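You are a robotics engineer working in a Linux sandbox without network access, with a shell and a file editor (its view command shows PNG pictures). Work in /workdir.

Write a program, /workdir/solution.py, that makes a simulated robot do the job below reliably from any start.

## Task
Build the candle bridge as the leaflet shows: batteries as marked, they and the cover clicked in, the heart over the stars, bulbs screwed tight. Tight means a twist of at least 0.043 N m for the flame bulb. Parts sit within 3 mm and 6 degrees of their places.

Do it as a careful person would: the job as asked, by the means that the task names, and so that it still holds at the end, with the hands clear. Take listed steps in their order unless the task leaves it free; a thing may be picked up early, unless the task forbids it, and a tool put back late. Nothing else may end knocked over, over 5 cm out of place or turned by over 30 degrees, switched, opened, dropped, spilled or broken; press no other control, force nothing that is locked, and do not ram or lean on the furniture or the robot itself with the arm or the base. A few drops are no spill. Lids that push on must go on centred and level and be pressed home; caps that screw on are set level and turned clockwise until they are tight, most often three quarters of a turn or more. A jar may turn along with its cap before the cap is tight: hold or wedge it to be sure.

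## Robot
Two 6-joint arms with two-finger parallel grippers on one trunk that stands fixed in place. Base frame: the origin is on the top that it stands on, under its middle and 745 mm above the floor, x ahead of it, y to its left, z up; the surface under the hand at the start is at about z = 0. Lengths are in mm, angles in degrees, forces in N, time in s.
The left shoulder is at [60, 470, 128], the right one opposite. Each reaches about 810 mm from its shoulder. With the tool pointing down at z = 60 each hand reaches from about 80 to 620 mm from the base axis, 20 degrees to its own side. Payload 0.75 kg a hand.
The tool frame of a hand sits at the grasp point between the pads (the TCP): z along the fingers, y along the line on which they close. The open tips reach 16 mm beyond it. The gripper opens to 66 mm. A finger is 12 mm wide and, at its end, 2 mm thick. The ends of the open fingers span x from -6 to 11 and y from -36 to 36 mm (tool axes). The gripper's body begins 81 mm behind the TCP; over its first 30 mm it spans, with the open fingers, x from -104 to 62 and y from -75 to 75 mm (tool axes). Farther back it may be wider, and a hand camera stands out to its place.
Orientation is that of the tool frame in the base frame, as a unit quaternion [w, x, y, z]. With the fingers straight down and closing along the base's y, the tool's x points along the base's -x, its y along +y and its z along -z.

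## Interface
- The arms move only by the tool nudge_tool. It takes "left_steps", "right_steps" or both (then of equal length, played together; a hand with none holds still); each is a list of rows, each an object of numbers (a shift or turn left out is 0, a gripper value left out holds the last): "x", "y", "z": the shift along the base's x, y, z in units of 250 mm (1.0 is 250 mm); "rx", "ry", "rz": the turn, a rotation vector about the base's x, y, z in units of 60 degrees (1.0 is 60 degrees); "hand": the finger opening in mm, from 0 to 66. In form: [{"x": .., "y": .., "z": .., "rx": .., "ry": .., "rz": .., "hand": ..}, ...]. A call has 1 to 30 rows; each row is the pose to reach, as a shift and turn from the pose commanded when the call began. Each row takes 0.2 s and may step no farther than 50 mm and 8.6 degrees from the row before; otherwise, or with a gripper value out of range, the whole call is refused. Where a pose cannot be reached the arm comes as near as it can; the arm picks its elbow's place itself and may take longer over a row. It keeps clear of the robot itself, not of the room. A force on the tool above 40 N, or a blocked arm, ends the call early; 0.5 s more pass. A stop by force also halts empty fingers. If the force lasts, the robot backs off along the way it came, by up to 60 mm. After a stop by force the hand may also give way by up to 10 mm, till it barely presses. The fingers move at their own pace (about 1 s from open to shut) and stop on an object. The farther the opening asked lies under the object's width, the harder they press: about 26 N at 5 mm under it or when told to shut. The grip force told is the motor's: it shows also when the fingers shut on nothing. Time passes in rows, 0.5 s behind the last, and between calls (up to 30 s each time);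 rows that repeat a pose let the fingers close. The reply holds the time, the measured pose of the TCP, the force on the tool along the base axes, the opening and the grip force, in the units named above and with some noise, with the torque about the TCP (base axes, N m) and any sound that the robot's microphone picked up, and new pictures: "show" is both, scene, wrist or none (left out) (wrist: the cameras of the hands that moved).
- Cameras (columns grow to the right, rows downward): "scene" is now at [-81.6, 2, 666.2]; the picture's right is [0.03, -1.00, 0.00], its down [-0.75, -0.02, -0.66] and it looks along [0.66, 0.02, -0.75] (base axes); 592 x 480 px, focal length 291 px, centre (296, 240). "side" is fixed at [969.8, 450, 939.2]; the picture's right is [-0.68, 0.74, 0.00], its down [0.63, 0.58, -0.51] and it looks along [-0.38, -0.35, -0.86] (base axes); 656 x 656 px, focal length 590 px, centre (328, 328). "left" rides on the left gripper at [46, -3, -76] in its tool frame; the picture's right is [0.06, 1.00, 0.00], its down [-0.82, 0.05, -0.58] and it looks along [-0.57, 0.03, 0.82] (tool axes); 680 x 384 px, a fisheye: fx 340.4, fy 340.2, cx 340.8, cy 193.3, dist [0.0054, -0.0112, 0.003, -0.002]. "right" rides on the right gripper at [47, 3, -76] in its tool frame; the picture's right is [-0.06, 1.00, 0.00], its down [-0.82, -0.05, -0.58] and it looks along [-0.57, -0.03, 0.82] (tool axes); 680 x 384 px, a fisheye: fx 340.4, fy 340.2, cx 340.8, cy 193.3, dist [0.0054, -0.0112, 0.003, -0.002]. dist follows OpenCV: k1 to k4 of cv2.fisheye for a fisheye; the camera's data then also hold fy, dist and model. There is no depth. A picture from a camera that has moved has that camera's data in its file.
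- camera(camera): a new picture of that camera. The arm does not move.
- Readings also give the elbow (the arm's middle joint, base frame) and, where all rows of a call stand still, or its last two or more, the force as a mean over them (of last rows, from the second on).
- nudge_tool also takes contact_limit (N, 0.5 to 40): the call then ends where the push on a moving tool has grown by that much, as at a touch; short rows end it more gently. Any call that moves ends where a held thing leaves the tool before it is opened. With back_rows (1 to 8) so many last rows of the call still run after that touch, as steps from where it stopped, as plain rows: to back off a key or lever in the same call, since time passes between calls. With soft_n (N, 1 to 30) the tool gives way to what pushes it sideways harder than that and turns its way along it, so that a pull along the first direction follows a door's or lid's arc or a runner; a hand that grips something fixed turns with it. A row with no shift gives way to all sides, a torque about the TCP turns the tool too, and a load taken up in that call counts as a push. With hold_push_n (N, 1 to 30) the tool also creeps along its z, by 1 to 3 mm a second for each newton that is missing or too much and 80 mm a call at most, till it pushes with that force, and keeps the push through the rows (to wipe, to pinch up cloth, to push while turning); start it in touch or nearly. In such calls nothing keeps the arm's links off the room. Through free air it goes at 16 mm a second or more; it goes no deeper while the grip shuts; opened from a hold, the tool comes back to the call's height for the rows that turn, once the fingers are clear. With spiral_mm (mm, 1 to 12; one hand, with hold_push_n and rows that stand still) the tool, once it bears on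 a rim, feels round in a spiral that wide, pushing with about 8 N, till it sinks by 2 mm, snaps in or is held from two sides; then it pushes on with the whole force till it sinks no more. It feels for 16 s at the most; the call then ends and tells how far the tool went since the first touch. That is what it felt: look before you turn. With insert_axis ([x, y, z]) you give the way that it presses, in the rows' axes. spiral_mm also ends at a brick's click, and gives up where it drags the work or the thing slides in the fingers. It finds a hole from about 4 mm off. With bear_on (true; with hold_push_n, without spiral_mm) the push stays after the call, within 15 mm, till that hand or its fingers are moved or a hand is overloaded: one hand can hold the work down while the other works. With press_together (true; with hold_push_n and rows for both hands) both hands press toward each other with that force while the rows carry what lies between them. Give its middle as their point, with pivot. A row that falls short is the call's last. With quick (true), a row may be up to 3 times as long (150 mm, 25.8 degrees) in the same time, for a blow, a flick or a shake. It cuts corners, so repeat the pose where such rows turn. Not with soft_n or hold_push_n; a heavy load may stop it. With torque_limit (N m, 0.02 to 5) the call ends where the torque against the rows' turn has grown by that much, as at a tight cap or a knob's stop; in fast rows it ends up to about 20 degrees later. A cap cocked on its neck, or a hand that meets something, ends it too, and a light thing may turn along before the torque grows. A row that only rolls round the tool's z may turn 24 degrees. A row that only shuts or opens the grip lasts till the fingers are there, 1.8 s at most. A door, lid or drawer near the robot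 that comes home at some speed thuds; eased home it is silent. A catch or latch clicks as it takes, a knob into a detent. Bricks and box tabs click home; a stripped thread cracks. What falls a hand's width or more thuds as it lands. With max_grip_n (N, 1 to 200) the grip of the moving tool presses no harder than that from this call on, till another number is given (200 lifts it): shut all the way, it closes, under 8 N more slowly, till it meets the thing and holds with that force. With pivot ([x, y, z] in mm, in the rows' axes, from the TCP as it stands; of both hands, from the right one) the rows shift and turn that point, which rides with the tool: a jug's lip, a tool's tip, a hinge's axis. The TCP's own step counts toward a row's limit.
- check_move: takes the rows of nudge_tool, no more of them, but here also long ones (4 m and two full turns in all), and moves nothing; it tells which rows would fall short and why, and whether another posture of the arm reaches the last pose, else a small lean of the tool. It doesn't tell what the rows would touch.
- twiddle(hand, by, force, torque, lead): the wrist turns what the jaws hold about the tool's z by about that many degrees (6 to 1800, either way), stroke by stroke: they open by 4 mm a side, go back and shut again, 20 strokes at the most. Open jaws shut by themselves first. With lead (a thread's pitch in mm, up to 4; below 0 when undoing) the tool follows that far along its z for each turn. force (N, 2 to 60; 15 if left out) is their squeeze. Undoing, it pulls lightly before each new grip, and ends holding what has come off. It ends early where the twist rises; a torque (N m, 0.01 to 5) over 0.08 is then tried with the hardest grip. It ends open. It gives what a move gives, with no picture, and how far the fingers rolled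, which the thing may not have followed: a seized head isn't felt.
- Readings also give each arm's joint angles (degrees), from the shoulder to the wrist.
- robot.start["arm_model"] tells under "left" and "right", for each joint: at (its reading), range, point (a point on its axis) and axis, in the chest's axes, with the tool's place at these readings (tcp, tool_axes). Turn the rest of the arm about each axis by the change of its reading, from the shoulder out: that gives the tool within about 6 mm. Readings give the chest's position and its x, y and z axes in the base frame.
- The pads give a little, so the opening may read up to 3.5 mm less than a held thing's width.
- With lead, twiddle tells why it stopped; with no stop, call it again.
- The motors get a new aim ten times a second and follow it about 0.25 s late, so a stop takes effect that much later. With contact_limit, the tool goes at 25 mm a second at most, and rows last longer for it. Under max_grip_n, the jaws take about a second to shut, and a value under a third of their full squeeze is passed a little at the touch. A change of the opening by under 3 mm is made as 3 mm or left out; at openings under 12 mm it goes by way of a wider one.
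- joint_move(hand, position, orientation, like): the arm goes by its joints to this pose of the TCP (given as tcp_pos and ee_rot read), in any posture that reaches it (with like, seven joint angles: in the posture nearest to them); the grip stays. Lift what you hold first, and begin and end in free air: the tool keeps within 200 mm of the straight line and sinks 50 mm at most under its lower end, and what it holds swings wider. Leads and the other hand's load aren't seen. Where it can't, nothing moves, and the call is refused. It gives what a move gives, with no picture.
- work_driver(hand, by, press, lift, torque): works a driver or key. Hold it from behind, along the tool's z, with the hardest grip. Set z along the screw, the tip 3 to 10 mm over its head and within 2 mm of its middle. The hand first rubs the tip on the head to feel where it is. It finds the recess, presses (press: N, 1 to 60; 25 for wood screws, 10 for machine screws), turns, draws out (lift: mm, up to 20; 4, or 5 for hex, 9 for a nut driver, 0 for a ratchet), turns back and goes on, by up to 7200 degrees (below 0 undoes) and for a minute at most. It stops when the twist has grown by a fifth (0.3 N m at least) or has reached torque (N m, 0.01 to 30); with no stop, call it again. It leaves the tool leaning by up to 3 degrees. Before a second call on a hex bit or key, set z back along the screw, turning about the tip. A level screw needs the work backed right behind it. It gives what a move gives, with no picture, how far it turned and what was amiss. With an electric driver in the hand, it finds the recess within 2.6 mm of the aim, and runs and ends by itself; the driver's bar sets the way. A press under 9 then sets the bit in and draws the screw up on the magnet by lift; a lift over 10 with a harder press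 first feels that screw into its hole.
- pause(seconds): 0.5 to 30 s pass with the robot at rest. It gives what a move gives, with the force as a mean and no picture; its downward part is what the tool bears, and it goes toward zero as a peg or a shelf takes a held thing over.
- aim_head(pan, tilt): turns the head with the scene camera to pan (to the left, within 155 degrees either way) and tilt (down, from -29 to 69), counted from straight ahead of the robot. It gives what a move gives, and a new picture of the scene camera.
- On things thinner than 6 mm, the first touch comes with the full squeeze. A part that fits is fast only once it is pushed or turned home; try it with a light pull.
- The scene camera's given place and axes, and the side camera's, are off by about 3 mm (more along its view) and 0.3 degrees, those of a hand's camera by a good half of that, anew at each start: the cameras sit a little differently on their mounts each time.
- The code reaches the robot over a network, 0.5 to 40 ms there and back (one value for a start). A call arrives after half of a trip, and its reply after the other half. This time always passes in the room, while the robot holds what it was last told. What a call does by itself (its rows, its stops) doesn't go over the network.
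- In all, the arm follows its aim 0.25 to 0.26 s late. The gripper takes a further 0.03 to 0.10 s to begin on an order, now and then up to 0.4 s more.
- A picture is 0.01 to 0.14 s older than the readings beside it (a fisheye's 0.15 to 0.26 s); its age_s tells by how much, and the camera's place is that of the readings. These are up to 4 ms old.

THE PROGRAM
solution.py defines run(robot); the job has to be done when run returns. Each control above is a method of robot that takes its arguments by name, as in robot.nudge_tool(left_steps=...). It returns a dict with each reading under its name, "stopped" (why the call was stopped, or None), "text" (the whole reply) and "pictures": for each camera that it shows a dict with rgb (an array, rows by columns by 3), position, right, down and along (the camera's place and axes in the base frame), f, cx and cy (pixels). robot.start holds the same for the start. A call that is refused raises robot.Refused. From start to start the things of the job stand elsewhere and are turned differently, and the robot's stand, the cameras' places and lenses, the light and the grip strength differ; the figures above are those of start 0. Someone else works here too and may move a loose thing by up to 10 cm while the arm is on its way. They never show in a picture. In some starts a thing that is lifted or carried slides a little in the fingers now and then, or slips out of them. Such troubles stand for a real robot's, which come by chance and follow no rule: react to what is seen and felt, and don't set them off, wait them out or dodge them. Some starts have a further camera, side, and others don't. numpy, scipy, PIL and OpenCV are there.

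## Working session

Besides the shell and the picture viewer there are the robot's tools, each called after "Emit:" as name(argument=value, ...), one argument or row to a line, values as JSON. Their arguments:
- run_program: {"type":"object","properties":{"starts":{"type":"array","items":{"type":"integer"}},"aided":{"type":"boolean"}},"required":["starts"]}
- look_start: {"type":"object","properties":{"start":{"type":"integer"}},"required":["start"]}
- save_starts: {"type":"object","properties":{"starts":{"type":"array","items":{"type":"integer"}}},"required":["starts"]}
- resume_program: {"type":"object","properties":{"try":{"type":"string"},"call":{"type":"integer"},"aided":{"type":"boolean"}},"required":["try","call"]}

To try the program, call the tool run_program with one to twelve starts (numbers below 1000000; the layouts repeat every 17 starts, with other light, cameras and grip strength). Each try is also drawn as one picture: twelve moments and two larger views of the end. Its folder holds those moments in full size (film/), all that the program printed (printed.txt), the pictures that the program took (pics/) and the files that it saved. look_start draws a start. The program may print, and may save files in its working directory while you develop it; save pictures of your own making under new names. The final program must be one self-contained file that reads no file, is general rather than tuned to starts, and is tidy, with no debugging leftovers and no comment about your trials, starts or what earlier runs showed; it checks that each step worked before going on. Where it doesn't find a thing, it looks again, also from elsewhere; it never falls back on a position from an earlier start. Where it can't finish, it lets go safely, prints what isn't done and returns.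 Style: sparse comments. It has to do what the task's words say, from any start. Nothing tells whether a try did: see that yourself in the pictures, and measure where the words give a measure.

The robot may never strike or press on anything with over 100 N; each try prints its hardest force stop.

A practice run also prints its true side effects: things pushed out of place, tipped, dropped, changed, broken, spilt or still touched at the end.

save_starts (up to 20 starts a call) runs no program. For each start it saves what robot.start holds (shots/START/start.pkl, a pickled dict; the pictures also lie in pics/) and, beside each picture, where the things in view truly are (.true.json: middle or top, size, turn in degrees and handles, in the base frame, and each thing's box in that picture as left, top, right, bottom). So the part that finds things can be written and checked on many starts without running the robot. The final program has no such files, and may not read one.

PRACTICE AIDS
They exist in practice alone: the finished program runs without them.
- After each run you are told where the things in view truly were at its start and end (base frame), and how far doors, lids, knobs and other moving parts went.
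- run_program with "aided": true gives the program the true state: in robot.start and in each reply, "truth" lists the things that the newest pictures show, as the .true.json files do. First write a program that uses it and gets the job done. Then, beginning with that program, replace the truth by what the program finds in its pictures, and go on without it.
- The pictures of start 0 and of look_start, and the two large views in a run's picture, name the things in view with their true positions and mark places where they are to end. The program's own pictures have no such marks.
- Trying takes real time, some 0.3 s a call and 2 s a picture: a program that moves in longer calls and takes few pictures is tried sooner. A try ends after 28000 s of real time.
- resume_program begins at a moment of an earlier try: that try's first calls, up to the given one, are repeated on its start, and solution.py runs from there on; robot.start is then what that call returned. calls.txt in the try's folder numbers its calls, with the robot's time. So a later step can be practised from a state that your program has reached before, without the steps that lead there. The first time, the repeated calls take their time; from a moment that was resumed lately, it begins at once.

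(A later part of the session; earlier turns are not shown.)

```bash
cd /workdir && cat src/35_find.py src/40_arm.py
```

```text
# ---------------------------------------------------------------- finding things by colour

def coloured(log, name):
    """Which pixels (log R, G, B) have a thing's colour."""
    warm, yellow, light = log[..., 0] - log[..., 1], log[..., 1] - log[..., 2], log.mean(-1)
    return {'red': (warm > .48) & (yellow < .62 * warm),
            'green': (warm < .01) & (yellow > .08) & (yellow < .5),
            'blue': (warm < .04) & (yellow < -.04),
            'gold': (yellow > .6) & (warm < .8 * yellow),
            'grey': (abs(warm - .07) < .08) & (abs(yellow - .08) < .11) & (light > 3.7) & (light < 4.7),
            'pale': (abs(warm - .07) < .09) & (yellow < .28) & (yellow > .03),
            'white': (abs(warm - .07) < .09) & (yellow < .28) & (yellow > .03) & (light > 4.6)}[name]


def share(view, colour, T, xs, ys, zs):
    """How much of a patch, given by its grid lines in the frame T, has a colour; None if it isn't in the picture."""
    points = carry(T, np.stack(np.meshgrid(xs, ys, zs), -1).reshape(-1, 3))
    shown = view.clear(carry(inv(view.pose), points))
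    if shown.mean() < .5:
        return None
    return coloured(view.sample(view.log, view.project(points[shown])[None])[0], colour).mean()


def scan(view, colour, height, long, wide, yaws, xs, ys, cell=4.):
    """The pose at which a level rectangle best covers a colour, and how well it does."""
    x, y = np.meshgrid(np.arange(*xs, cell), np.arange(*ys, cell))
    uv = view.project(np.stack([x, y, 0 * x + height], -1))
    mask = (coloured(view.sample(view.log, uv), colour) & view.inside(uv)).astype(np.float32)
    r = int(np.hypot(long, wide) / 2 / cell) + 6
    grid = np.stack(np.meshgrid(*[np.arange(-r, r + 1) * cell] * 2), -1)
    best = -np.inf, None
    for yaw in yaws:
        out = (abs(grid @ turn(Z * yaw)[:2, :2]) - (long / 2, wide / 2)).max(-1)
        kernel = ((out < 0) - .7 * ((out >= 0) & (out < 20))) / (out < 0).sum()
        score = cv2.filter2D(mask, -1, kernel.astype(np.float32), borderType=cv2.BORDER_CONSTANT)
        i = np.unravel_index(score.argmax(), score.shape)
        if score[i] > best[0]:
            best = score[i], flat(x[i], y[i], 0, yaw)
    return best[1], best[0]


# For each large thing: colour, height, length, width, headings, where to seek it, and its origin's offset.
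LARGE = {'plinth': ('red', 30, 336, 90, range(0, 180, 4), (230, 720), (-620, 620), 0),
         'left tray': ('green', 8, 340, 250, range(-44, 46, 3), (230, 720), (100, 700), 0),
         'right tray': ('green', 8, 340, 250, range(-44, 46, 3), (230, 720), (-700, 0), 0),
         'leaflet': ('pale', 0, 188, 420, range(-20, 21, 2), (0, 330), (-420, 420), 94)}
# ---------------------------------------------------------------- arms

UPPER, FORE, HAND, BEND, STRETCH = 305.85, 300., 199.9, 11.227, 600.
JOINT_LOW, JOINT_HIGH = np.array([-120, -70, 14, -170, 8, -171]), np.array([120, 68, 160, 170, 123, 171])
MOUNTS = {'left': at(46.6, -2.65, -76.1) @ turn([-28.06, -26.42, 83.62]),
          'right': at(46.9, 2.45, -76.3) @ turn([-26.9, -28.45, 90.22])}
WANDER = np.array([1.2, 1.2, 1.2, .3, .3, .3])
STILL = np.array([.025, .12, .12, .08, .08, .12])
SOFTNESS = np.array([0, 12., 14., 40., 40., 0]) / 1000
OPEN = 66.
UPPER_ARM = upper_arm_shape()


class Trouble(Exception):
    """A step went wrong in a way that calls for a fresh look."""


def links(q):
    """Frames at the elbow, the wrist and the grasp point, from the shoulder."""
    elbow = turn(Z * q[0]) @ turn(Y * (q[1] + BEND)) @ at(z=UPPER)
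    wrist = elbow @ turn(Y * (q[2] - BEND)) @ at(z=FORE)
    return elbow, wrist, wrist @ turn(Z * q[3]) @ turn(Y * q[4]) @ turn(Z * q[5]) @ at(z=HAND)


def joints(T):
    w = carry(T, -Z * HAND)
    d = np.clip(norm(w), 100, UPPER + FORE - .01)
    shoulder = angle_between(w, Z) - np.arccos((d * d + UPPER ** 2 - FORE ** 2) / (2 * d * UPPER)) / RAD - BEND
    elbow = 180 - np.arccos((UPPER ** 2 + FORE ** 2 - d * d) / (2 * UPPER * FORE)) / RAD + BEND
    M = (turn(Z * heading(w)) @ turn(Y * (shoulder + elbow))).T @ T
    return np.array([heading(w), shoulder, elbow, heading(M[:3, 2]), angle_between(M[:3, 2], Z),
                     heading((-M[2, 0], M[2, 1]))])


def jacobian(q):
    T = links(q)[2]
    return np.array([twist_between(T, links(q + d * 1e-3)[2]) * 1e3 for d in np.eye(6)]).T


def lag(q, way, weight=0.):
    """How far each joint's command must lead it, against weight and friction, when it moves that way."""
    elbow, wrist, tool = (pos(T) @ turn(Z * q[0])[:3, 0] for T in links(q))
    out = (elbow + wrist) / 2
    up = np.array([.17, -.5, .05, .13, .12, .15])
    down = -np.array([.17, .9 + .003 * out, .85, .13, .3, .15])
    return (up + down) / 2 + way * (up - down) / 2 + weight * jacobian(q)[2] * SOFTNESS


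def eased(distance, angle, step):
    """Shares of a move that eases in and out, one for each row."""
    n = int(np.ceil(1.5 * max(distance / step, angle / min(6., step / 2), 1)))
    s = np.arange(1, n + 1) / n
    return s * s * (3 - 2 * s)


def line(A, B, step=30.):
    w = twist_between(A, B)
    return [twisted(A, w * s) for s in eased(norm(w[:3]), norm(w[3:]), step)]


def skin(low, high, gap):
    """Points on the faces of a box."""
    grid = np.stack(np.meshgrid(*[np.linspace(a, b, int((b - a) / gap) + 2) for a, b in zip(low, high)]), -1)
    return grid[((grid == low) | (grid == high)).any(-1)]


BODY = [((-22, -76, -104), (22, 76, -78)), ((22, -13, -97), (63, 13, -75)), ((-106, -30, -148), (-30, 30, -100))]
BODY_POINTS = np.vstack([skin(*box, gap) for box, gap in zip(BODY, (13, 13, 20))])


def hand_shape(opening):
    s = finger_shape(opening).box((-38, -38, -240), (38, 38, -100))
    for box in BODY:
        s.box(*box)
    return s


def hand_points(opening):
    """Points on the hull of the gripper, in the tool frame."""
    slices = np.vstack(finger_shape(opening).corners).reshape(-1, 2, 4, 3)
    rims = np.concatenate([slices, (slices + slices[:, :, [1, 3, 0, 2]]) / 2], 2)
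    return np.vstack([BODY_POINTS, np.linspace(rims[:, 0], rims[:, 1], 3, endpoint=False).reshape(-1, 3)])


class Arm:
    """One arm. Poses given to it and taken from it are true ones: it learns its own errors from its camera."""

    def __init__(self, robot, side):
        self.robot, self.side = robot, side
        start = robot.start
        self.base = at(*np.add(start['arm_model'][side]['point'][1], np.round(start['chest position'])))
        self.mirror = np.array([-1, 1, 1, -1, 1, -1]) if side == 'left' else np.ones(6)
        # Joint offsets, the camera's place on its mount, and a twist for what these leave unexplained nearby.
        self.errors = np.zeros(18)
        self.covariance = np.diag(np.r_[1.5, 1.2, 1.5, 3, 2.5, 2.5, 1.6, 1.6, 1.6, .15, .15, .15, WANDER] ** 2)
        self.q = self.command = self.held = self.stopped = self.view = None
        self.span, self.sounds = 0., []
        self.mounted = False
        self.take(start)
        self.rest()

    # ---- state

    def take(self, reply):
        w, x, y, z = reply[self.side + '_ee_rot']
        T = at(*reply[self.side + '_tcp_pos'])
        T[:3, :3] = Rotation.from_quat([x, y, z, w]).as_matrix()
        q = np.delete(reply[self.side + '_joint angles'], 2) * self.mirror
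        sureness = np.array([.5, .5, .5, .9, .9, .9])
        J, miss = jacobian(q) * sureness[:, None], twist_between(self.base @ links(q)[2], T) * sureness
        q = q + np.linalg.solve(J.T @ J + np.eye(6), J.T @ miss)
        if self.q is not None:
            w = twist_between(links(self.q)[2], links(q)[2])
            keep = np.r_[np.ones(12), np.full(6, np.exp(-(norm(w[:3]) + 2 * norm(w[3:])) / 400))]
            self.errors *= keep
            self.covariance *= np.outer(keep, keep)
            self.covariance[12:, 12:] += np.diag(WANDER ** 2 * (1.01 - keep[12:] ** 2))
        self.q, self.reply, self.opening = q, reply, reply[self.side + '_opening']
        if reply.get('heard'):
            self.sounds.append(reply['heard'])

    def _tool(self, errors):
        return twisted(self.base @ links(self.q + errors[:6])[2], errors[12:])

    def _camera(self, errors):
        return self._tool(errors) @ twisted(MOUNTS[self.side], errors[6:12])

    @property
    def pose(self):
        return self._tool(self.errors)

    @property
    def mount(self):
        return twisted(MOUNTS[self.side], self.errors[6:12])

    @property
    def weight(self):
        return self.held.weight if self.held else 0.

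    @property
    def twist(self):
        """The torque with which the roll joint turns clockwise, its own friction included."""
        return -float(self.pose[:3, 2] @ self.reply[self.side + '_torque'])

    def bearing(self, point):
        return heading(point - pos(self.base))

    def joints_for(self, T):
        return joints(inv(self.base) @ twisted(T, -self.errors[12:])) - self.errors[:6]

    def stretch(self, T):
        """The distance from shoulder to wrist, as the motors would read it, or in truth if that is more."""
        true = norm(carry(T, -Z * HAND) - pos(self.base))
        return max(true, norm(pos(links(self.joints_for(T))[1])))

    def reaches(self, T, spare=0.):
        q = self.joints_for(T)
        return self.stretch(T) <= STRETCH - spare and bool(np.all((q > JOINT_LOW) & (q < JOINT_HIGH)))

    def within(self, T, spare=6.):
        """T, drawn toward the shoulder as far as its height requires."""
        for _ in range(6):
            over = self.stretch(T) - STRETCH + spare
            if over > 0:
                T = shifted(T, unit((pos(self.base) - carry(T, -Z * HAND)) * (1, 1, 0)) * (over + .5))
        return T

    def hull(self, T, opening=None, load=True):
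        """Centres and radii of balls that stand for the forearm, the gripper and what it holds."""
        elbow, wrist, _ = (pos(self.base @ frame) for frame in links(joints(inv(self.base) @ T)))
        arm = np.vstack([np.linspace(elbow, wrist, 8), np.linspace(wrist, carry(T, -Z * 135), 3)[1:]])
        hand = hand_points(self.opening if opening is None else opening)
        if self.held and load:
            hand = np.vstack([hand, carry(self.held.place, np.vstack(self.held.shape.corners))])
        return np.vstack([arm, carry(T, hand)]), np.r_[np.full(len(arm), 38.), np.zeros(len(hand))]

    def elbow_room(self, T, points):
        q = joints(inv(self.base) @ T)
        return UPPER_ARM.gap(carry(inv(self.base @ turn(Z * q[0]) @ turn(Y * q[1])), points)).min()

    # ---- seeing

    def look(self):
        picture = self.robot.camera(camera=self.side)['pictures'][self.side]
        view = View(picture)
        view.pose, self.view = self._camera(self.errors), view
        view.blocker = Shape().add(finger_shape(self.opening), inv(self.mount))
        view.slopes_of_camera = np.array([twist_between(view.pose, self._camera(self.errors + d * 1e-3)) * 1e3
                                          for d in np.eye(18)]).T
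        J = view.slopes_of_camera
        view.doubt = np.linalg.cholesky(J @ self.covariance @ J.T + np.diag([.2, .2, .2, .06, .06, .06]) ** 2)
        return view

    def learn(self, fit):
        """Takes in what a fit has shown about the camera's pose."""
        view = fit.view
        after = np.linalg.inv(np.eye(len(fit.z)) + fit.information)[:6, :6]
        gain = self.covariance @ view.slopes_of_camera.T @ np.linalg.inv(view.doubt.T)
        self.errors = self.errors + gain @ fit.z[:6]
        self.covariance = self.covariance - gain @ (np.eye(6) - after) @ gain.T
        view.pose, view.doubt = self._camera(self.errors), np.zeros((6, 0))
        return view.pose @ inv(fit.camera) @ fit.pose

    def find_fingertips(self):
        """Measures where the camera sits on the hand, from the open fingers in its picture."""
        view = self.look()
        view.pose, view.blocker = self.mount, Shape()
        view.doubt = np.linalg.cholesky(self.covariance[6:12, 6:12])
        fit = Fit(view, fingertip_shape(self.opening), np.eye(4), np.zeros((6, 0)))
        if fit.good(.75):
            view.slopes_of_camera = np.eye(18)[6:12]
            self.learn(fit)
            self.mounted = True

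    # ---- moving

    def _rows(self, commands, hand):
        rows, last = [], self.command
        for command in commands:
            w = twist_between(last, command)
            n = int(np.ceil(max(norm(w[:3]) / 48, norm(w[3:]) / 8.3, 1e-6)))
            rows += [twisted(last, w * (k + 1) / n) for k in range(n)]
            last = command
        for i in range(0, len(rows), 20 if len(rows) > 30 else 30):
            part = rows[i:i + (20 if len(rows) > 30 else 30)]
            steps = [dict(zip(('x', 'y', 'z', 'rx', 'ry', 'rz'),
                              map(float, twist_between(self.command, row) / (250, 250, 250, 60, 60, 60))))
                     for row in part]
            yield part[-1], [dict(step, hand=float(hand)) for step in steps] if hand is not None else steps

    def _lead(self, q, way):
        return self.base @ links(q + lag(q, way, self.weight))[2]

    def rest(self):
        """Lets the arm rest where it is, with no push. This also makes its command known again."""
        self.command = self._lead(self.q, 0)
        x, y, z, w = Rotation.from_matrix(self.command[:3, :3]).as_quat().tolist()
        self.take(self.robot.joint_move(hand=self.side, position=pos(self.command).tolist(), orientation=[w, x, y, z],
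                                        like=list(self.reply[self.side + '_joint angles'])))

    def send(self, commands, hand=None, **options):
        """Plays raw commands; tells whether they ran to their end."""
        for end, steps in self._rows(commands, hand):
            self.take(self.robot.nudge_tool(**{self.side + '_steps': steps}, **options))
            self.stopped = self.reply['stopped']
            if self.stopped:
                self.rest()
            else:
                self.command = end
            if hand is None and self.held and self.opening < self.span - 3:
                raise Trouble(f'the {self.held.kind} slipped out')
            if self.stopped:
                return False
        return True

    def follow(self, poses):
        """Passes through the poses, one a row, each joint led by its lag; the move may end in touch."""
        commands, last, way = [], self.q, np.zeros(6)
        for q in map(self.joints_for, poses):
            moves = abs(q - last) > STILL
            way, last = np.where(moves, np.sign(q - last), way), np.where(moves, q, last)
            commands.append(self._lead(q, way))
        return self.send(commands + commands[-1:] * 2)

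    def glide(self, goal, step):
        return self.follow(line(self.pose, goal, step))

    def go(self, goal, step=30.):
        """A straight move through free air."""
        if not self.glide(goal, step):
            raise Trouble(f'the {self.side} arm was stopped on its way')

    def swing(self, A, B, step):
        """Poses from A to B with all joints turning evenly."""
        a, b = (joints(inv(self.base) @ T) for T in (A, B))
        return [self.base @ links(a + s * (b - a))[2] for s in eased(norm(pos(B) - pos(A)), abs(b - a).max(), step)]

    def settle(self, T, across=.4, upright=1.5, tries=10):
        """Homes in on T through free air; joints that are in place are left idle in their play."""
        goal = self.joints_for(T)
        for _ in range(tries):
            miss = twist_between(self.pose, T)
            if norm(miss[:2]) < across and abs(miss[2]) < upright and norm(miss[3:]) < across + .15:
                return True
            need = goal - self.q
            way = np.sign(need) * (abs(need) > STILL)
            lead = joints(inv(self.base) @ self.command) - self.q
            edge = lag(goal, .85 * way, self.weight)
            lead = edge + way * np.clip(way * (lead - edge), 0, .5)
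            if not self.send([self.base @ links(np.where(way, goal, self.q) + lead)[2]] * 3):
                raise Trouble(f'the {self.side} arm was stopped on its way')
        return False

    def bear(self, T, force, rows=3):
        """Pushes straight down with about that force from T, or falls through to where the push is spent."""
        q = self.joints_for(T)
        way = np.sign(np.linalg.lstsq(jacobian(q), -np.eye(6)[2], rcond=None)[0]) * (0, 1, 1, 0, 1, 0)
        goal = self.base @ links(q + lag(q, way, self.weight - force))[2]
        return self.send(line(self.command, goal, 8.) + [goal] * rows)

    def roll(self, angle):
        """Turns the last joint alone, clockwise for a hand that points down."""
        parts = int(abs(angle) // 90) + 1
        return self.send([self.command @ turn(Z * angle * min(k + 1, parts) / parts) for k in range(parts + 1)])

    def fingers(self, opening, **options):
        self.send([self.command] * 3, opening, **options)
```

```bash
cd /workdir && cat src/45_bench.py src/50_job.py
```

```text
# ---------------------------------------------------------------- the bench: what is where, and how to get there

TIPS = at(-2.5, 0, -17)
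TILTS = range(0, 46, 2)
WEIGHTS = {'plinth': 4.5, 'battery': .7, 'cover': .4, 'arch': 1.6}


class Thing:
    """A thing lies free, or rides at its place on a host: another thing or an arm."""

    def __init__(self, kind, shape, pose):
        self.kind, self.shape, self.weight = kind, shape, WEIGHTS.get(kind, 0.)
        self.host, self.place, self.doubt = None, pose, 6.

    @property
    def pose(self):
        return self.place if self.host is None else self.host.pose @ self.place

    def put(self, host, place, doubt=3.):
        self.host, self.place, self.doubt = host, place, doubt

    def part_of(self, other):
        return self is other or isinstance(self.host, Thing) and self.host.part_of(other)


def vantage(arm, eye, head, down):
    """The tool's pose that puts its camera at a point, looking toward a heading and so far down."""
    T = downward(head, 55 - down)
    return shifted(T, eye - pos(T @ arm.mount))


class Bench:
    def __init__(self, robot):
        self.robot = robot
        self.arms = self.left, self.right = Arm(robot, 'left'), Arm(robot, 'right')
        self.things, self.leaflet = [], None

    def add(self, kind, shape, pose):
        self.things.append(Thing(kind, shape, pose))
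        return self.things[-1]

    def other(self, arm):
        return self.right if arm is self.left else self.left

    # ---- getting about

    def obstacles(self, arm, skip, points, within):
        """The solids near some points, but for the arm's own and the skipped things."""
        room = Shape().add(hand_shape(self.other(arm).opening), self.other(arm).pose)
        for thing in self.things:
            radius = np.linalg.norm(np.vstack(thing.shape.corners), axis=1).max()
            near = np.linalg.norm(points - pos(thing.pose), axis=1).min() < radius + within
            if near and thing not in skip and thing is not arm.held:
                room.add(thing.shape, thing.pose, edges=False)
        return room

    def rim(self, shift=0.):
        return carry(self.leaflet.pose @ at(y=shift), np.linspace(SHEET, np.roll(SHEET, 1, 0), 40).reshape(-1, 3))

    def clearance(self, arm, poses, skip=(), opening=None, load=True):
        hulls = [arm.hull(T, opening, load) for T in poses]
        room = self.obstacles(arm, skip, np.vstack([points[::3] for points, _ in hulls]), 70)
        room.box((-2000, -2000, -50), (2000, 2000, -4))
        gaps = [(room.gap(points) - radii).min() for points, radii in hulls]
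        if self.leaflet and self.leaflet not in skip:
            gaps = np.minimum(gaps, [arm.elbow_room(T, self.rim()) for T in poses])
        return np.array(gaps)

    def choose(self, arm, options, poses, skip=(), opening=None):
        """The first option for which the arm reaches all of poses(option) with ease and keeps clear."""
        gaps = {}
        for spare, margin in ((14, 7), (8, 4), (2, 1)):
            for i, option in enumerate(options):
                if all(arm.reaches(T, spare) for T in poses(option)):
                    if i not in gaps:
                        gaps[i] = self.clearance(arm, poses(option), skip, opening, load=False).min()
                    if gaps[i] >= margin:
                        return option
        raise Trouble(f'the {arm.side} arm finds no posture for it')

    def route(self, arm, goal, margin=22.):
        """A clear way to the goal: direct, or else up, across and down."""
        start = arm.pose
        ends = self.clearance(arm, [start, goal])
        best = -np.inf, None
        for height in (0, *np.arange(min(start[2, 3], goal[2, 3]) + 30, 420, 30)):
            a, b = (arm.within(up(T, height - T[2, 3])) if height > T[2, 3] else T for T in (start, goal))
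            poses = arm.swing(a, b, 45)
            poses = (line(start, a, 30) if a is not start else []) + poses + (line(b, goal, 30) if b is not goal else [])
            if not all(arm.reaches(T, -4) for T in poses):
                continue
            near = [np.array([norm(pos(T) - pos(end)) for T in poses]) for end in (start, goal)]
            need = np.minimum(np.minimum(ends[0] - 1 + .15 * near[0], ends[1] - 1 + .15 * near[1]), margin)
            spare = (self.clearance(arm, poses) - need).min()
            if spare > best[0]:
                best = spare, poses
            if spare >= 0:
                break
        if best[0] < -margin / 2:
            raise Trouble(f'no clear way for the {arm.side} arm')
        return best[1]

    def travel(self, arm, goal):
        if not arm.follow(self.route(arm, goal)):
            raise Trouble(f'the {arm.side} arm was stopped on its way')

    def home(self, arm):
        return at(310, arm.base[1, 3] * 1.08, 300) @ downward(0)

    def park(self, arm):
        if norm(pos(arm.pose) - pos(self.home(arm))) > 30:
            self.travel(arm, self.home(arm))

    # ---- seeing

    def whole(self, thing):
        """The shape of a thing with all that rides on it."""
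        shape = Shape()
        for part in self.things:
            if part.part_of(thing):
                shape.add(part.shape, inv(thing.pose) @ part.pose)
        return shape

    def fit(self, arm, view, shape, pose, give, skip, **options):
        """Fits a shape, minding what else stands in the camera's way."""
        own = view.blocker
        sights = np.linspace(pos(view.pose), pos(pose), 6)
        view.blocker = Shape().add(own).add(self.obstacles(arm, skip, sights, 60), inv(view.pose), edges=False)
        fit = Fit(view, shape, pose, give, **options)
        view.blocker = own
        return fit

    def sight(self, arm, thing, view=None, least=.5):
        """Fits a free thing in the arm's picture; updates its pose and the arm's calibration."""
        view = view or arm.look()
        fit = self.fit(arm, view, self.whole(thing), thing.pose, slack(thing.doubt, .2, .05, thing.doubt / 3),
                       [part for part in self.things if part.part_of(thing)])
        if not fit.good(least, 20):
            return None
        thing.put(None, arm.learn(fit) if fit.k else fit.pose)
        return fit

    def need(self, arm, thing, view=None):
        fit = self.sight(arm, thing, view)
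        if fit is None:
            raise Trouble(f'the {thing.kind} is not where it was')
        return fit
# ---------------------------------------------------------------- handling

PINCH = np.array([2.5, 0, 12])
PUSHES = (4, 8, 12, 16, 20, 24, 28)


class Hands(Bench):
    def head_view(self, pan=0., tilt=48.):
        return View(self.robot.aim_head(pan=pan, tilt=tilt)['pictures']['scene'])

    def spot(self, kind, shape, view=None):
        """Finds one of the large things with the head camera."""
        colour, height, long, wide, yaws, xs, ys, origin = LARGE[kind]
        for aim in ((0, 48), (0, 40), (15, 55), (-15, 55)):
            view = view or self.head_view(*aim)
            T, cover = scan(view, colour, height, long, wide, yaws, xs, ys)
            fit = Fit(view, shape, T @ at(x=origin), slack(10, 0, 0, 3))
            if cover > .3 and fit.good(.4):
                return fit.pose
            view = None
        raise Trouble(f'the {kind} is not in sight')

    def overlook(self, arm, point, head, away=85.):
        """Holds the open hand over a point."""
        def pose(option):
            return at(*point) @ downward(*option[:2]) @ TIPS @ at(z=-away - option[2])
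        options = [(head + swerve, tilt, more) for more in (0, 40, 80) for swerve in (0, -25, 25) for tilt in TILTS[::2]]
        self.travel(arm, pose(self.choose(arm, options, lambda option: [pose(option)], opening=OPEN)))
        if arm.opening < OPEN - 3:
            arm.fingers(OPEN)

    def locate(self, arm, thing, head):
        top = carry(thing.pose, np.vstack(thing.shape.corners))[:, 2].max()
        self.overlook(arm, np.r_[pos(thing.pose)[:2], top], head, 70)
        fit = self.sight(arm, thing)
        if fit is None:
            self.search(arm, thing)
            self.overlook(arm, np.r_[pos(thing.pose)[:2], top], head, 70)
            fit = self.need(arm, thing)
        return fit

    def search(self, arm, thing):
        if thing.kind not in LARGE:
            raise Trouble(f'the {thing.kind} is not where it was')
        self.park(arm)
        found = self.spot(thing.kind, self.whole(thing))
        thing.put(None, found @ turn(Z * 180 * (abs(wrap(yaw_of(found) - yaw_of(thing.pose))) > 90)), 6.)

    def grasp(self, arm, thing, hold, opening, width, away, squeeze=200, lean=0.):
        """Takes a thing; hold(pose) gives the tool's pose for it."""
        def aim(away=0.):
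            return hold(thing.pose) @ at(*PINCH) @ turn(X * lean) @ at(*-PINCH) @ at(z=-away)
        self.travel(arm, aim(away))
        self.need(arm, thing)
        arm.fingers(opening)
        arm.settle(aim(away), 1., 3.)
        arm.go(aim(4), 12.)
        arm.settle(aim(), .6, 1.2, tries=6)
        arm.fingers(0, max_grip_n=squeeze)
        if not width - 4.5 < arm.opening < width + 2:
            raise Trouble(f'missed the {thing.kind}')
        # The jaws centre and square the thing; what remains of the miss is a slide and a turn between them.
        miss = inv(arm.pose) @ hold(thing.pose)
        slide = np.r_[carry(miss, PINCH) - PINCH, rotvec(miss)] * (1, 0, 1, 0, 1, 0)
        thing.put(arm, twisted(inv(hold(thing.pose)) @ thing.pose, slide, PINCH))
        arm.held, arm.span = thing, arm.opening

    def play(self, arm, sizes=(2, .5, 2, 2, 3, 1.5)):
        """The twists that the held thing may take in the fingers."""
        T = arm.pose
        return lever(pos(arm.held.pose) - carry(T, PINCH)) @ np.kron(np.eye(2), T[:3, :3]) @ np.diag(sizes)

    def inspect(self, arm):
        """A picture in which it is measured how the held thing sits in the fingers."""
        view, thing = arm.look(), arm.held
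        fit = Fit(view, thing.shape, thing.pose, self.play(arm), camera=False)
        if not fit.good(.5, 10):
            fit = Fit(view, thing.shape, thing.pose, 3 * self.play(arm), camera=False)
        if not fit.good(.5, 10):
            raise Trouble(f'the {thing.kind} sits badly in the fingers')
        thing.place = inv(arm.pose) @ fit.pose
        view.blocker.add(thing.shape, inv(view.pose) @ fit.pose, edges=False)
        return view

    def release(self, arm, opening):
        arm.rest()
        arm.held.put(None, arm.held.pose)
        arm.held = None
        arm.fingers(opening)

    def press(self, arm, goal, forces=PUSHES):
        """Pushes down ever harder until something snaps."""
        for force in forces:
            if any('snap' in sound or 'click' in sound for sound in arm.sounds):
                return True
            arm.bear(up(goal, arm.pose[2, 3] - goal[2, 3]), force)
        return any('snap' in sound or 'click' in sound for sound in arm.sounds)

    def withdraw(self, arm):
        """Rises until the hand and its load are clear."""
        arm.rest()
        for _ in range(4):
            if self.clearance(arm, [arm.pose])[0] > 18:
                break
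            arm.glide(arm.within(up(arm.pose, 24), 2), 8.)

    def recover(self):
        for arm in self.arms:
            if arm.held and arm.opening < arm.span - 3:
                arm.held.put(None, level(arm.held.pose), 12.)
                arm.held = None
            if not arm.held and arm.opening < 45:
                arm.fingers(arm.opening + 8)
            self.withdraw(arm)
```

```bash
cd /workdir && cat src/60_steps.py
```

```text
# ---------------------------------------------------------------- the job

ORDER = (4, 0, 3, 1, 2)
PECKS = [(0, 0), (0, 0), (1, 0), (-1, 0), (0, 1), (0, -1), (1, 1), (-1, -1), (1, -1), (-1, 1)]
LEAFLET_SHIFT = 40.
# For each of the parts that go on a post: grip height and reach, opening, width, squeeze, and depths at which to let go.
DRESSING = {'ring': (1.5, TIPS, 48, 36, 15, (62, 50, 35, 22, 12)),
            'sleeve': (40, TIPS, 38, 21.8, 15, (62, 50, 35)),
            'bulb': (BELLY, at(z=-10), 34, 19.4, 10, (LOOSE_DEPTH + 1,))}


class Job(Hands):
    def survey(self):
        for arm in self.arms:
            arm.go(arm.within(up(arm.pose, max(0, 330 - arm.pose[2, 3]))))
            arm.go(self.home(arm), 45.)
            arm.find_fingertips()
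        view = self.head_view()
        self.things = []
        self.plinth, *self.trays, self.leaflet = (
            self.add(kind, shape, self.spot(kind, shape, view)) for kind, shape in (
                ('plinth', plinth_shape()), ('left tray', tray_shape()), ('right tray', tray_shape()),
                ('leaflet', leaflet_shape())))
        left, right = (tray.pose for tray in self.trays)
        self.cells = [self.add('battery', cell_shape(), right @ flat(x, 74, TRAY_Z + 13, 90)) for x in (-25, 45, 115)]
        self.cover = self.add('cover', cover_shape(), right @ flat(0, -10, TRAY_Z + 4, 180))
        self.arch = self.add('arch', arch_shape(), right @ flat(0, -86.5, TRAY_Z + 18.5, 180))
        self.parts = {kind: {post: self.add(kind, shape, left @ at(64 * (n - 2), y, TRAY_Z)) for n, post in enumerate(ORDER)}
                      for kind, shape, y in (('ring', ring_shape(), -75), ('sleeve', sleeve_shape(), 0),
                                             ('bulb', bulb_shape(), 75))}
        self.marks, self.turned = None, dict.fromkeys(ORDER, 0.)
        self.running = {arm.side: [] for arm in self.arms}

    # ---- making room

    def berths(self, shift):
        """Poses along the leaflet's foot at which the plinth fits between the trays."""
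        room = Shape().add(tray_shape(), self.trays[0].pose).add(tray_shape(), self.trays[1].pose)
        outline = skin((-168, -38, 1), (168, 38, 12), 12)
        poses = [self.leaflet.pose @ flat(38 + 13, y - self.leaflet.pose[1, 3], 0, 90) for y in range(-120, 160, 5)]
        return [T for T in poses if room.gap(carry(T, outline)).min() > 10]

    def strain(self, berth, shift):
        """How far the hands would have to tilt for a plinth there, against what each step can bear."""
        rim = self.rim(shift)

        def tilt(arm, x, heights, head=None):
            point = carry(berth, (x, 0, 0))
            for angle in range(0, 60, 2):
                T = at(*point) @ downward(arm.bearing(point) if head is None else head, angle) @ TIPS
                if all(arm.reaches(up(T, z), 10) and arm.elbow_room(up(T, z), rim) > 8 for z in heights):
                    return angle
            return 60
        tops = ARCH_Z + np.array(STEPS) + POST_TALL
        shares = [tilt(self.right, SEATS[2], (15, 50), 90) / 34, tilt(self.right, 0, (130, 158), 90) / 26]
        shares += [tilt(self.left, POSTS[i], (tops[i] - 15, tops[i] + 50), -78) / most for i, most in ((0, 27), (1, 32))]
        shares += [min(tilt(arm, POSTS[i], [tops[i] + 7]) for arm in self.arms) / 10 for i in (1, 2)]
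        return np.linalg.norm(shares, 4)

    def best_berth(self, shift=0.):
        found = [(self.strain(T, shift), T) for T in self.berths(shift)[::2]]
        if not found:
            raise Trouble('no room for the plinth')
        return min(found, key=lambda pair: pair[0])

    def make_room(self):
        """Where the leaflet stands in the way of an arm, slides it a little toward the middle."""
        leaflet = self.leaflet
        side = np.sign(leaflet.pose[1, 3] - 45)
        if self.best_berth()[0] < self.best_berth(-side * LEAFLET_SHIFT)[0] + .12:
            return
        arm = self.left if side > 0 else self.right
        self.park(self.other(arm))
        self.travel(arm, vantage(arm, carry(leaflet.pose, (90, side * 90, 400)), -side * 160, 55))
        self.sight(arm, leaflet)
        hold = leaflet.pose @ at(SHEET[2, 0], side * 70, SHEET[2, 2]) @ turn(-Y * 30) @ downward(-side * 90)
        hold = hold @ at(z=20) @ TIPS
        self.travel(arm, hold @ at(z=-55))
        arm.go(hold, 12.)
        arm.settle(hold, 1., 2.)
        arm.fingers(0, max_grip_n=12)
        arm.glide(shifted(hold, leaflet.pose[:3, 1] * -side * LEAFLET_SHIFT), 5.)
        arm.fingers(50)
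        arm.go(arm.pose @ at(z=-55), 15.)
        leaflet.put(None, leaflet.pose @ at(y=-side * LEAFLET_SHIFT))
        self.park(arm)
        leaflet.put(None, self.spot('leaflet', leaflet.shape))

    def carry_plinth(self):
        arm, plinth = self.left, self.plinth
        berth = self.best_berth()[1]

        def handle(T, tilt):
            return level(T) @ at(0, -33.1, 35) @ downward(180, tilt) @ at(-2.5)
        if arm.held is not plinth:
            self.locate(arm, plinth, yaw_of(plinth.pose) - 180)
            tilt = self.choose(arm, TILTS, lambda t: [up(handle(T, t), z) for T in (plinth.pose, berth) for z in (0, 20)],
                               [plinth], 26)
            self.grasp(arm, plinth, lambda T: handle(T, tilt), 26, 9.8, 35)
            arm.go(up(arm.pose, 16), 6.)
        self.inspect(arm)
        arm.go(up(berth, 16) @ inv(plinth.place), 12.)
        self.inspect(arm)
        arm.glide(berth @ inv(plinth.place), 6.)
        self.release(arm, 26)
        plinth.put(None, berth, 6.)
        arm.go(arm.pose @ at(z=-40), 15.)
        self.locate(arm, plinth, -90)
        if norm(pos(plinth.pose) - pos(berth)) > 10:
            raise Trouble('the plinth is off its berth')
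        self.park(arm)

    # ---- batteries, cover and arch

    def fit_cell(self, cell, seat):
        arm, plinth = self.right, self.plinth
        place = at(SEATS[seat], 0, SEAT_Z)

        def hold(T, tilt):
            return level(T) @ downward(0, tilt) @ at(-2.5, 0, -11)

        def goal():
            return plinth.pose @ place @ inv(cell.place)
        if arm.held is not cell:
            self.locate(arm, cell, yaw_of(cell.pose))
            tilt = self.choose(arm, TILTS, lambda t: [up(hold(plinth.pose @ place, t), z) for z in (0, 34)],
                               [plinth, *self.cells], 26)
            self.grasp(arm, cell, lambda T: hold(T, tilt), 42, 26, 35)
            arm.go(up(arm.pose, 35), 15.)
        self.travel(arm, arm.within(up(goal(), 35) @ at(z=-45)))
        self.need(arm, plinth, self.inspect(arm))
        arm.go(up(goal(), 36), 15.)
        self.need(arm, plinth, self.inspect(arm))
        arm.settle(up(goal(), 30))
        arm.sounds.clear()
        arm.glide(up(goal(), 6), 6.)
        snapped = self.press(arm, goal())
        if not snapped or cell.pose[2, 3] > SEAT_Z + 5:
            raise Trouble('the battery did not click in')
        self.release(arm, 29)
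        cell.put(plinth, place)
        arm.go(arm.pose @ at(z=-45), 10.)

    def observe(self, stand):
        """Brings the left hand's camera to a stand (along, aside, up) by the plinth, looking at it."""
        eye, T = self.left, self.plinth.pose
        point = carry(T, stand)
        pose = vantage(eye, point, heading(carry(T, (20, 0, 0)) - point), 42)
        if norm(pos(pose) - pos(eye.pose)) > 8:
            self.travel(eye, pose)

    def watch(self, give):
        """Measures with the left camera how the right hand's load lies to the plinth; returns the doubt that is left."""
        eye, thing, plinth = self.left, self.right.held, self.plinth
        view = eye.look()
        host = self.fit(eye, view, self.whole(plinth), plinth.pose, slack(1.5, .2, .05, .4),
                        [part for part in self.things if part.part_of(plinth)])
        if not host.good(.45, 40):
            raise Trouble('the plinth is not where it was')
        view.pose = plinth.pose @ inv(host.pose) @ host.camera
        sight = pos(thing.pose) - pos(view.pose)
        blur = np.c_[lever(pos(thing.pose) - pos(plinth.pose)) @ host.spread(), np.r_[.008 * sight, 0, 0, 0]]
        fit = self.fit(eye, view, thing.shape, thing.pose, np.c_[give, blur], [thing], camera=False)
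        if not fit.good(.45, 30):
            raise Trouble(f'the {thing.kind} sits badly in the fingers')
        k = give.shape[1]
        thing.place = inv(self.right.pose) @ twisted(thing.pose, give @ fit.z[:k])
        left = give @ np.linalg.inv(fit.information + np.eye(len(fit.z)))[:k, :k] @ give.T
        return np.linalg.cholesky(left + np.diag([.4, .4, .4, .15, .15, .15]) ** 2)

    def align(self, place, height, stands):
        """Hovers with the right hand's load over its place on the plinth, guided by the left camera."""
        arm, thing = self.right, self.right.held

        def goal():
            return self.plinth.pose @ place @ inv(thing.place)
        give = np.diag([2.5, 2.5, 2.5, 1.5, 1.5, 1.5])
        for stand in stands:
            self.observe(stand)
            give = self.watch(give)
        for _ in range(3):
            miss = twist_between(arm.pose, up(goal(), height))
            arm.go(up(goal(), height), 6.)
            arm.settle(up(goal(), height), .3)
            if norm(miss[:2]) < 1.5 and abs(miss[5]) < .5:
                break
            give = self.watch(give)
        return goal()

    def fit_cover(self):
        arm, plinth, cover = self.right, self.plinth, self.cover
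        place = at(z=PLINTH_TOP)

        def hold(T, tilt, lean=0.):
            return level(T) @ at(z=5.5) @ downward(0, tilt) @ TIPS @ at(*PINCH) @ turn(X * lean) @ at(*-PINCH)
        if arm.held is not cover:
            cover.shape = cover_shape()
            self.locate(arm, cover, yaw_of(cover.pose))
            tilt = self.choose(arm, TILTS, lambda t: [up(hold(plinth.pose @ place, t), z) for z in (0, 24)],
                               [plinth, *self.cells], 12)
            lean = self.choose(arm, (0, -6, 6, -9, 9, -12, 12, -15, 15),
                               lambda a: [hold(cover.pose, tilt, a) @ at(z=-d) for d in (0, 30)], [cover], 30)
            self.grasp(arm, cover, lambda T: hold(T, tilt), 30, 12, 30, lean=lean)
            cover.shape = cover_shape(ANY)
            arm.go(arm.pose @ at(z=-40), 15.)
        self.inspect(arm)
        self.travel(arm, up(plinth.pose @ place, 22) @ inv(cover.place))
        goal = self.align(place, 12, [(150, -170, 230), (250, -40, 245)])
        arm.sounds.clear()
        arm.glide(up(goal, 3), 4.)
        if not self.press(arm, goal, (2, *PUSHES)):
            raise Trouble('the cover did not click in')
        self.release(arm, 30)
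        cover.put(plinth, place)
        arm.go(arm.pose @ at(z=-45), 10.)

    def fit_arch(self):
        arm, plinth, arch = self.right, self.plinth, self.arch
        place = at(z=ARCH_Z)

        def hold(T, tilt):
            return level(T) @ at(z=87) @ downward(0, tilt) @ TIPS
        if arm.held is not arch:
            self.locate(arm, arch, yaw_of(arch.pose))
            tilt = self.choose(arm, TILTS, lambda t: [up(hold(plinth.pose @ place, t), z) for z in (0, 30)], [arch], 24)
            self.grasp(arm, arch, lambda T: hold(T, tilt), 44, 24, 45)
            arm.go(up(arm.pose, 32), 10.)
        self.travel(arm, up(plinth.pose @ place, 30) @ inv(arch.place))
        for aside, spin in PECKS:
            goal = self.align(place @ flat(0, .9 * aside, 0, .4 * spin), TENON + 6, [(260, -55, 250)])
            arm.glide(up(goal, TENON - 9), 3.)
            if arch.pose[2, 3] < ARCH_Z + TENON - 5:
                break
            arm.go(up(goal, TENON + 6), 6.)
        else:
            raise Trouble('the tenons did not enter')
        arm.glide(goal, 3.)
        for force in PUSHES[:4]:
            arm.bear(up(goal, arm.pose[2, 3] - goal[2, 3]), force)
            if arch.pose[2, 3] < ARCH_Z + 2.5:
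                break
        self.release(arm, 44)
        arch.put(plinth, place)
        arm.go(arm.within(arm.pose @ at(z=-100)), 15.)
        self.park(arm)

    # ---- rings, sleeves and bulbs

    def post(self, i):
        """The top of a post."""
        return self.arch.pose @ at(POSTS[i], 0, STEPS[i] + POST_TALL)

    def find_post(self, arm, i, view):
        self.need(arm, self.plinth, view)
        fit = self.fit(arm, view, post_shape(), self.post(i) @ at(z=-POST_TALL), slack(1., .3, .2, 0), [self.arch],
                       camera=False)
        return fit.pose @ at(z=POST_TALL) if fit.good(.5, 10) else self.post(i)

    def dress(self, kind, i):
        arm, part = self.left, self.parts[kind][i]
        grip, reach, opening, width, squeeze, depths = DRESSING[kind]
        bearing = arm.bearing(pos(self.post(i)))
        heads = sorted(range(-110, -5, 8), key=lambda head: abs(head - (bearing - 90) / 2))
        own = [self.parts[k][i] for k in DRESSING]

        def hold(T, head, tilt):
            return at(*pos(T)) @ at(z=grip) @ downward(head, tilt) @ reach

        def over(top, head, height):
            T = upright(downward(head, tilt_of(part.place)) @ part.place)
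            return at(*(pos(top) + Z * height - pos(T))) @ T @ inv(part.place)

        def passes(pose, head):
            return [shifted(pose(18), turn(Z * head)[:3, 0] * 12), pose(4), pose(-depths[-1])]
        if arm.held is not part:
            self.locate(arm, part, 0)
            _, tilt = self.choose(arm, [(head, tilt) for tilt in TILTS for head in heads],
                                  lambda o: passes(lambda z: up(hold(self.post(i), *o), z), o[0]), own, width + 6)
            head = self.choose(arm, (0, -15, 15, -30, 30, -45, 45, -60, 60, -90, 90),
                               lambda h: [hold(part.pose, h, tilt) @ at(z=-d) for d in (0, 35)], [part], opening)
            self.grasp(arm, part, lambda T: hold(T, head, tilt), opening, width, 35, squeeze)
            arm.go(up(arm.pose, 30), 15.)
            self.inspect(arm)
        head = self.choose(arm, heads, lambda h: passes(lambda z: over(self.post(i), h, z), h), own, width + 6)
        ahead = turn(Z * head)[:3, 0]
        self.travel(arm, arm.within(shifted(over(self.post(i), head, 25), ahead * 10) @ at(z=-30)))
        self.need(arm, self.plinth, self.inspect(arm))
        for peck in PECKS:
            socket = carry(self.post(i), skin((-8, -8, -10), (8, 8, 0), 4))
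            looks = [shifted(over(self.post(i), head, z), ahead * d) for d in range(0, 30, 4) for z in (12, 20)]
            arm.go(max(looks, key=lambda T: arm.reaches(T) * arm.view.clear(carry(inv(T @ arm.mount), socket)).mean()), 12.)
            top = shifted(self.find_post(arm, i, self.inspect(arm)), np.r_[peck, 0])
            arm.go(over(top, head, 6), 8.)
            arm.settle(over(top, head, 5), .3)
            arm.glide(over(top, head, -7), 2.5)
            if part.pose[2, 3] < top[2, 3] - 3.5:
                break
            arm.go(over(top, head, 8), 6.)
        else:
            raise Trouble(f'the {kind} did not go on')
        depth = self.choose(arm, depths, lambda d: [over(top, head, -d)], own, width + 6)
        arm.glide(over(top, head, -depth), 6.)
        self.release(arm, width + 7)
        height = {'ring': 0, 'sleeve': RING_FLOOR, 'bulb': POST_TALL - LOOSE_DEPTH}[kind]
        part.put(self.arch, at(POSTS[i], 0, STEPS[i] + height))
        self.withdraw(arm)

    def stroke_for(self, arm, i, tilt):
        """The longest run of headings through which the hand can roll round a bulb at that tilt."""
        belly, toward = carry(self.parts['bulb'][i].pose, Z * BELLY), arm.bearing(pos(self.post(i)))
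        own = [self.parts[kind][i] for kind in DRESSING]
        best, run = [], []
        for off in range(160, -161, -10):
            T = at(*belly) @ downward(toward + off, tilt, toward) @ at(z=-10)
            free = (tilt * abs(np.sin(off * RAD)) < 6.5 and arm.reaches(T, 7)
                    and self.clearance(arm, [T], own, 28)[0] > 4)
            run = run + [toward + off] if free else []
            best = max(best, run, key=len)
        return best

    def screw(self, i):
        bulb = self.parts['bulb'][i]
        for tilt, arm in ((tilt, arm) for tilt in range(0, 20, 2) for arm in self.arms):
            heads = self.stroke_for(arm, i, tilt)
            if len(heads) > 4:
                break
        else:
            raise Trouble('no arm reaches the bulb')
        self.park(self.other(arm))
        toward, running = arm.bearing(pos(self.post(i))), self.running[arm.side]

        def hold(T, head=heads[0]):
            return at(*carry(T, Z * BELLY)) @ downward(head, tilt, toward) @ at(z=-10)

        def seen():
            view = arm.look()
            self.sight(arm, self.plinth, view)
            fit = Fit(view, bulb.shape, bulb.pose, slack(1.5, 1.5, 1.5, 0), camera=False)
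            if not fit.good(.5, 15):
                raise Trouble('the bulb is not in its socket')
            return fit.pose
        middle = heads[len(heads) // 2]
        self.overlook(arm, carry(bulb.pose, Z * 50), toward, 25)
        T = seen()
        arm.fingers(30)
        self.travel(arm, arm.within(up(hold(T, middle), 42)))
        arm.go(hold(T, middle), 10.)
        arm.roll(middle - heads[0])
        squeeze = 10
        while self.turned[i] < 2200:
            arm.settle(hold(seen()), .35, 1.)
            arm.fingers(0, max_grip_n=squeeze)
            if not 15 < arm.opening < 21:
                raise Trouble('missed the bulb')
            arm.bear(arm.pose, 2)
            rolled, tight = 0, False
            while rolled + 20 <= heads[0] - heads[-1] and not tight:
                arm.roll(20)
                rolled += 20
                usual = np.median(running + [.04] * 3)
                twists = [arm.twist]
                while twists[0] > usual + .045 and len(twists) < 5:
                    arm.roll(2.5)
                    rolled += 2.5
                    twists.append(arm.twist)
                tight = len(twists) > 1 and np.mean(twists[1:]) > usual + .05
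                running.append(twists[0])
            self.turned[i] += rolled
            bulb.place[2, 3] = STEPS[i] + POST_TALL - np.interp(self.turned[i], (0, 1080), (LOOSE_DEPTH, TIGHT_DEPTH))
            arm.rest()
            arm.fingers(28)
            if tight:
                self.withdraw(arm)
                return
            arm.roll(-rolled)
            squeeze += 2 * (self.turned[i] > 1350)
        raise Trouble('the bulb does not come tight')

    # ---- the whole

    def steps(self):
        yield 'survey', self.survey
        yield 'making room', self.make_room
        yield 'plinth', self.carry_plinth
        for seat, cell in enumerate(self.cells):
            yield f'battery {seat + 1}', partial(self.fit_cell, cell, seat)
        yield 'cover', self.fit_cover
        yield 'arch', self.fit_arch
        for kind in DRESSING:
            for i in ORDER:
                yield f'{kind} {i + 1}', partial(self.dress, kind, i)
                if kind == 'bulb':
                    yield f'tightening bulb {i + 1}', partial(self.screw, i)
        for arm in self.arms:
            yield 'clearing the hands', partial(self.park, arm)

    def attempt(self, name, step):
        for _ in range(4):
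            try:
                step()
                return True
            except (Trouble, self.robot.Refused) as trouble:
                print(f'{name}: {trouble}')
                self.recover()
        return False


def tilt_of(place):
    """The tilt at which a hand holds a round part upright."""
    axis = place[:3, 2]
    return np.degrees(np.arctan2(-axis[0], -axis[2]))


def run(robot):
    job = Job(robot)
    for name, step in job.steps():
        if not job.attempt(name, step):
            print(f'not done: {name} and all after it')
            return
    print('the candle bridge is built')
```

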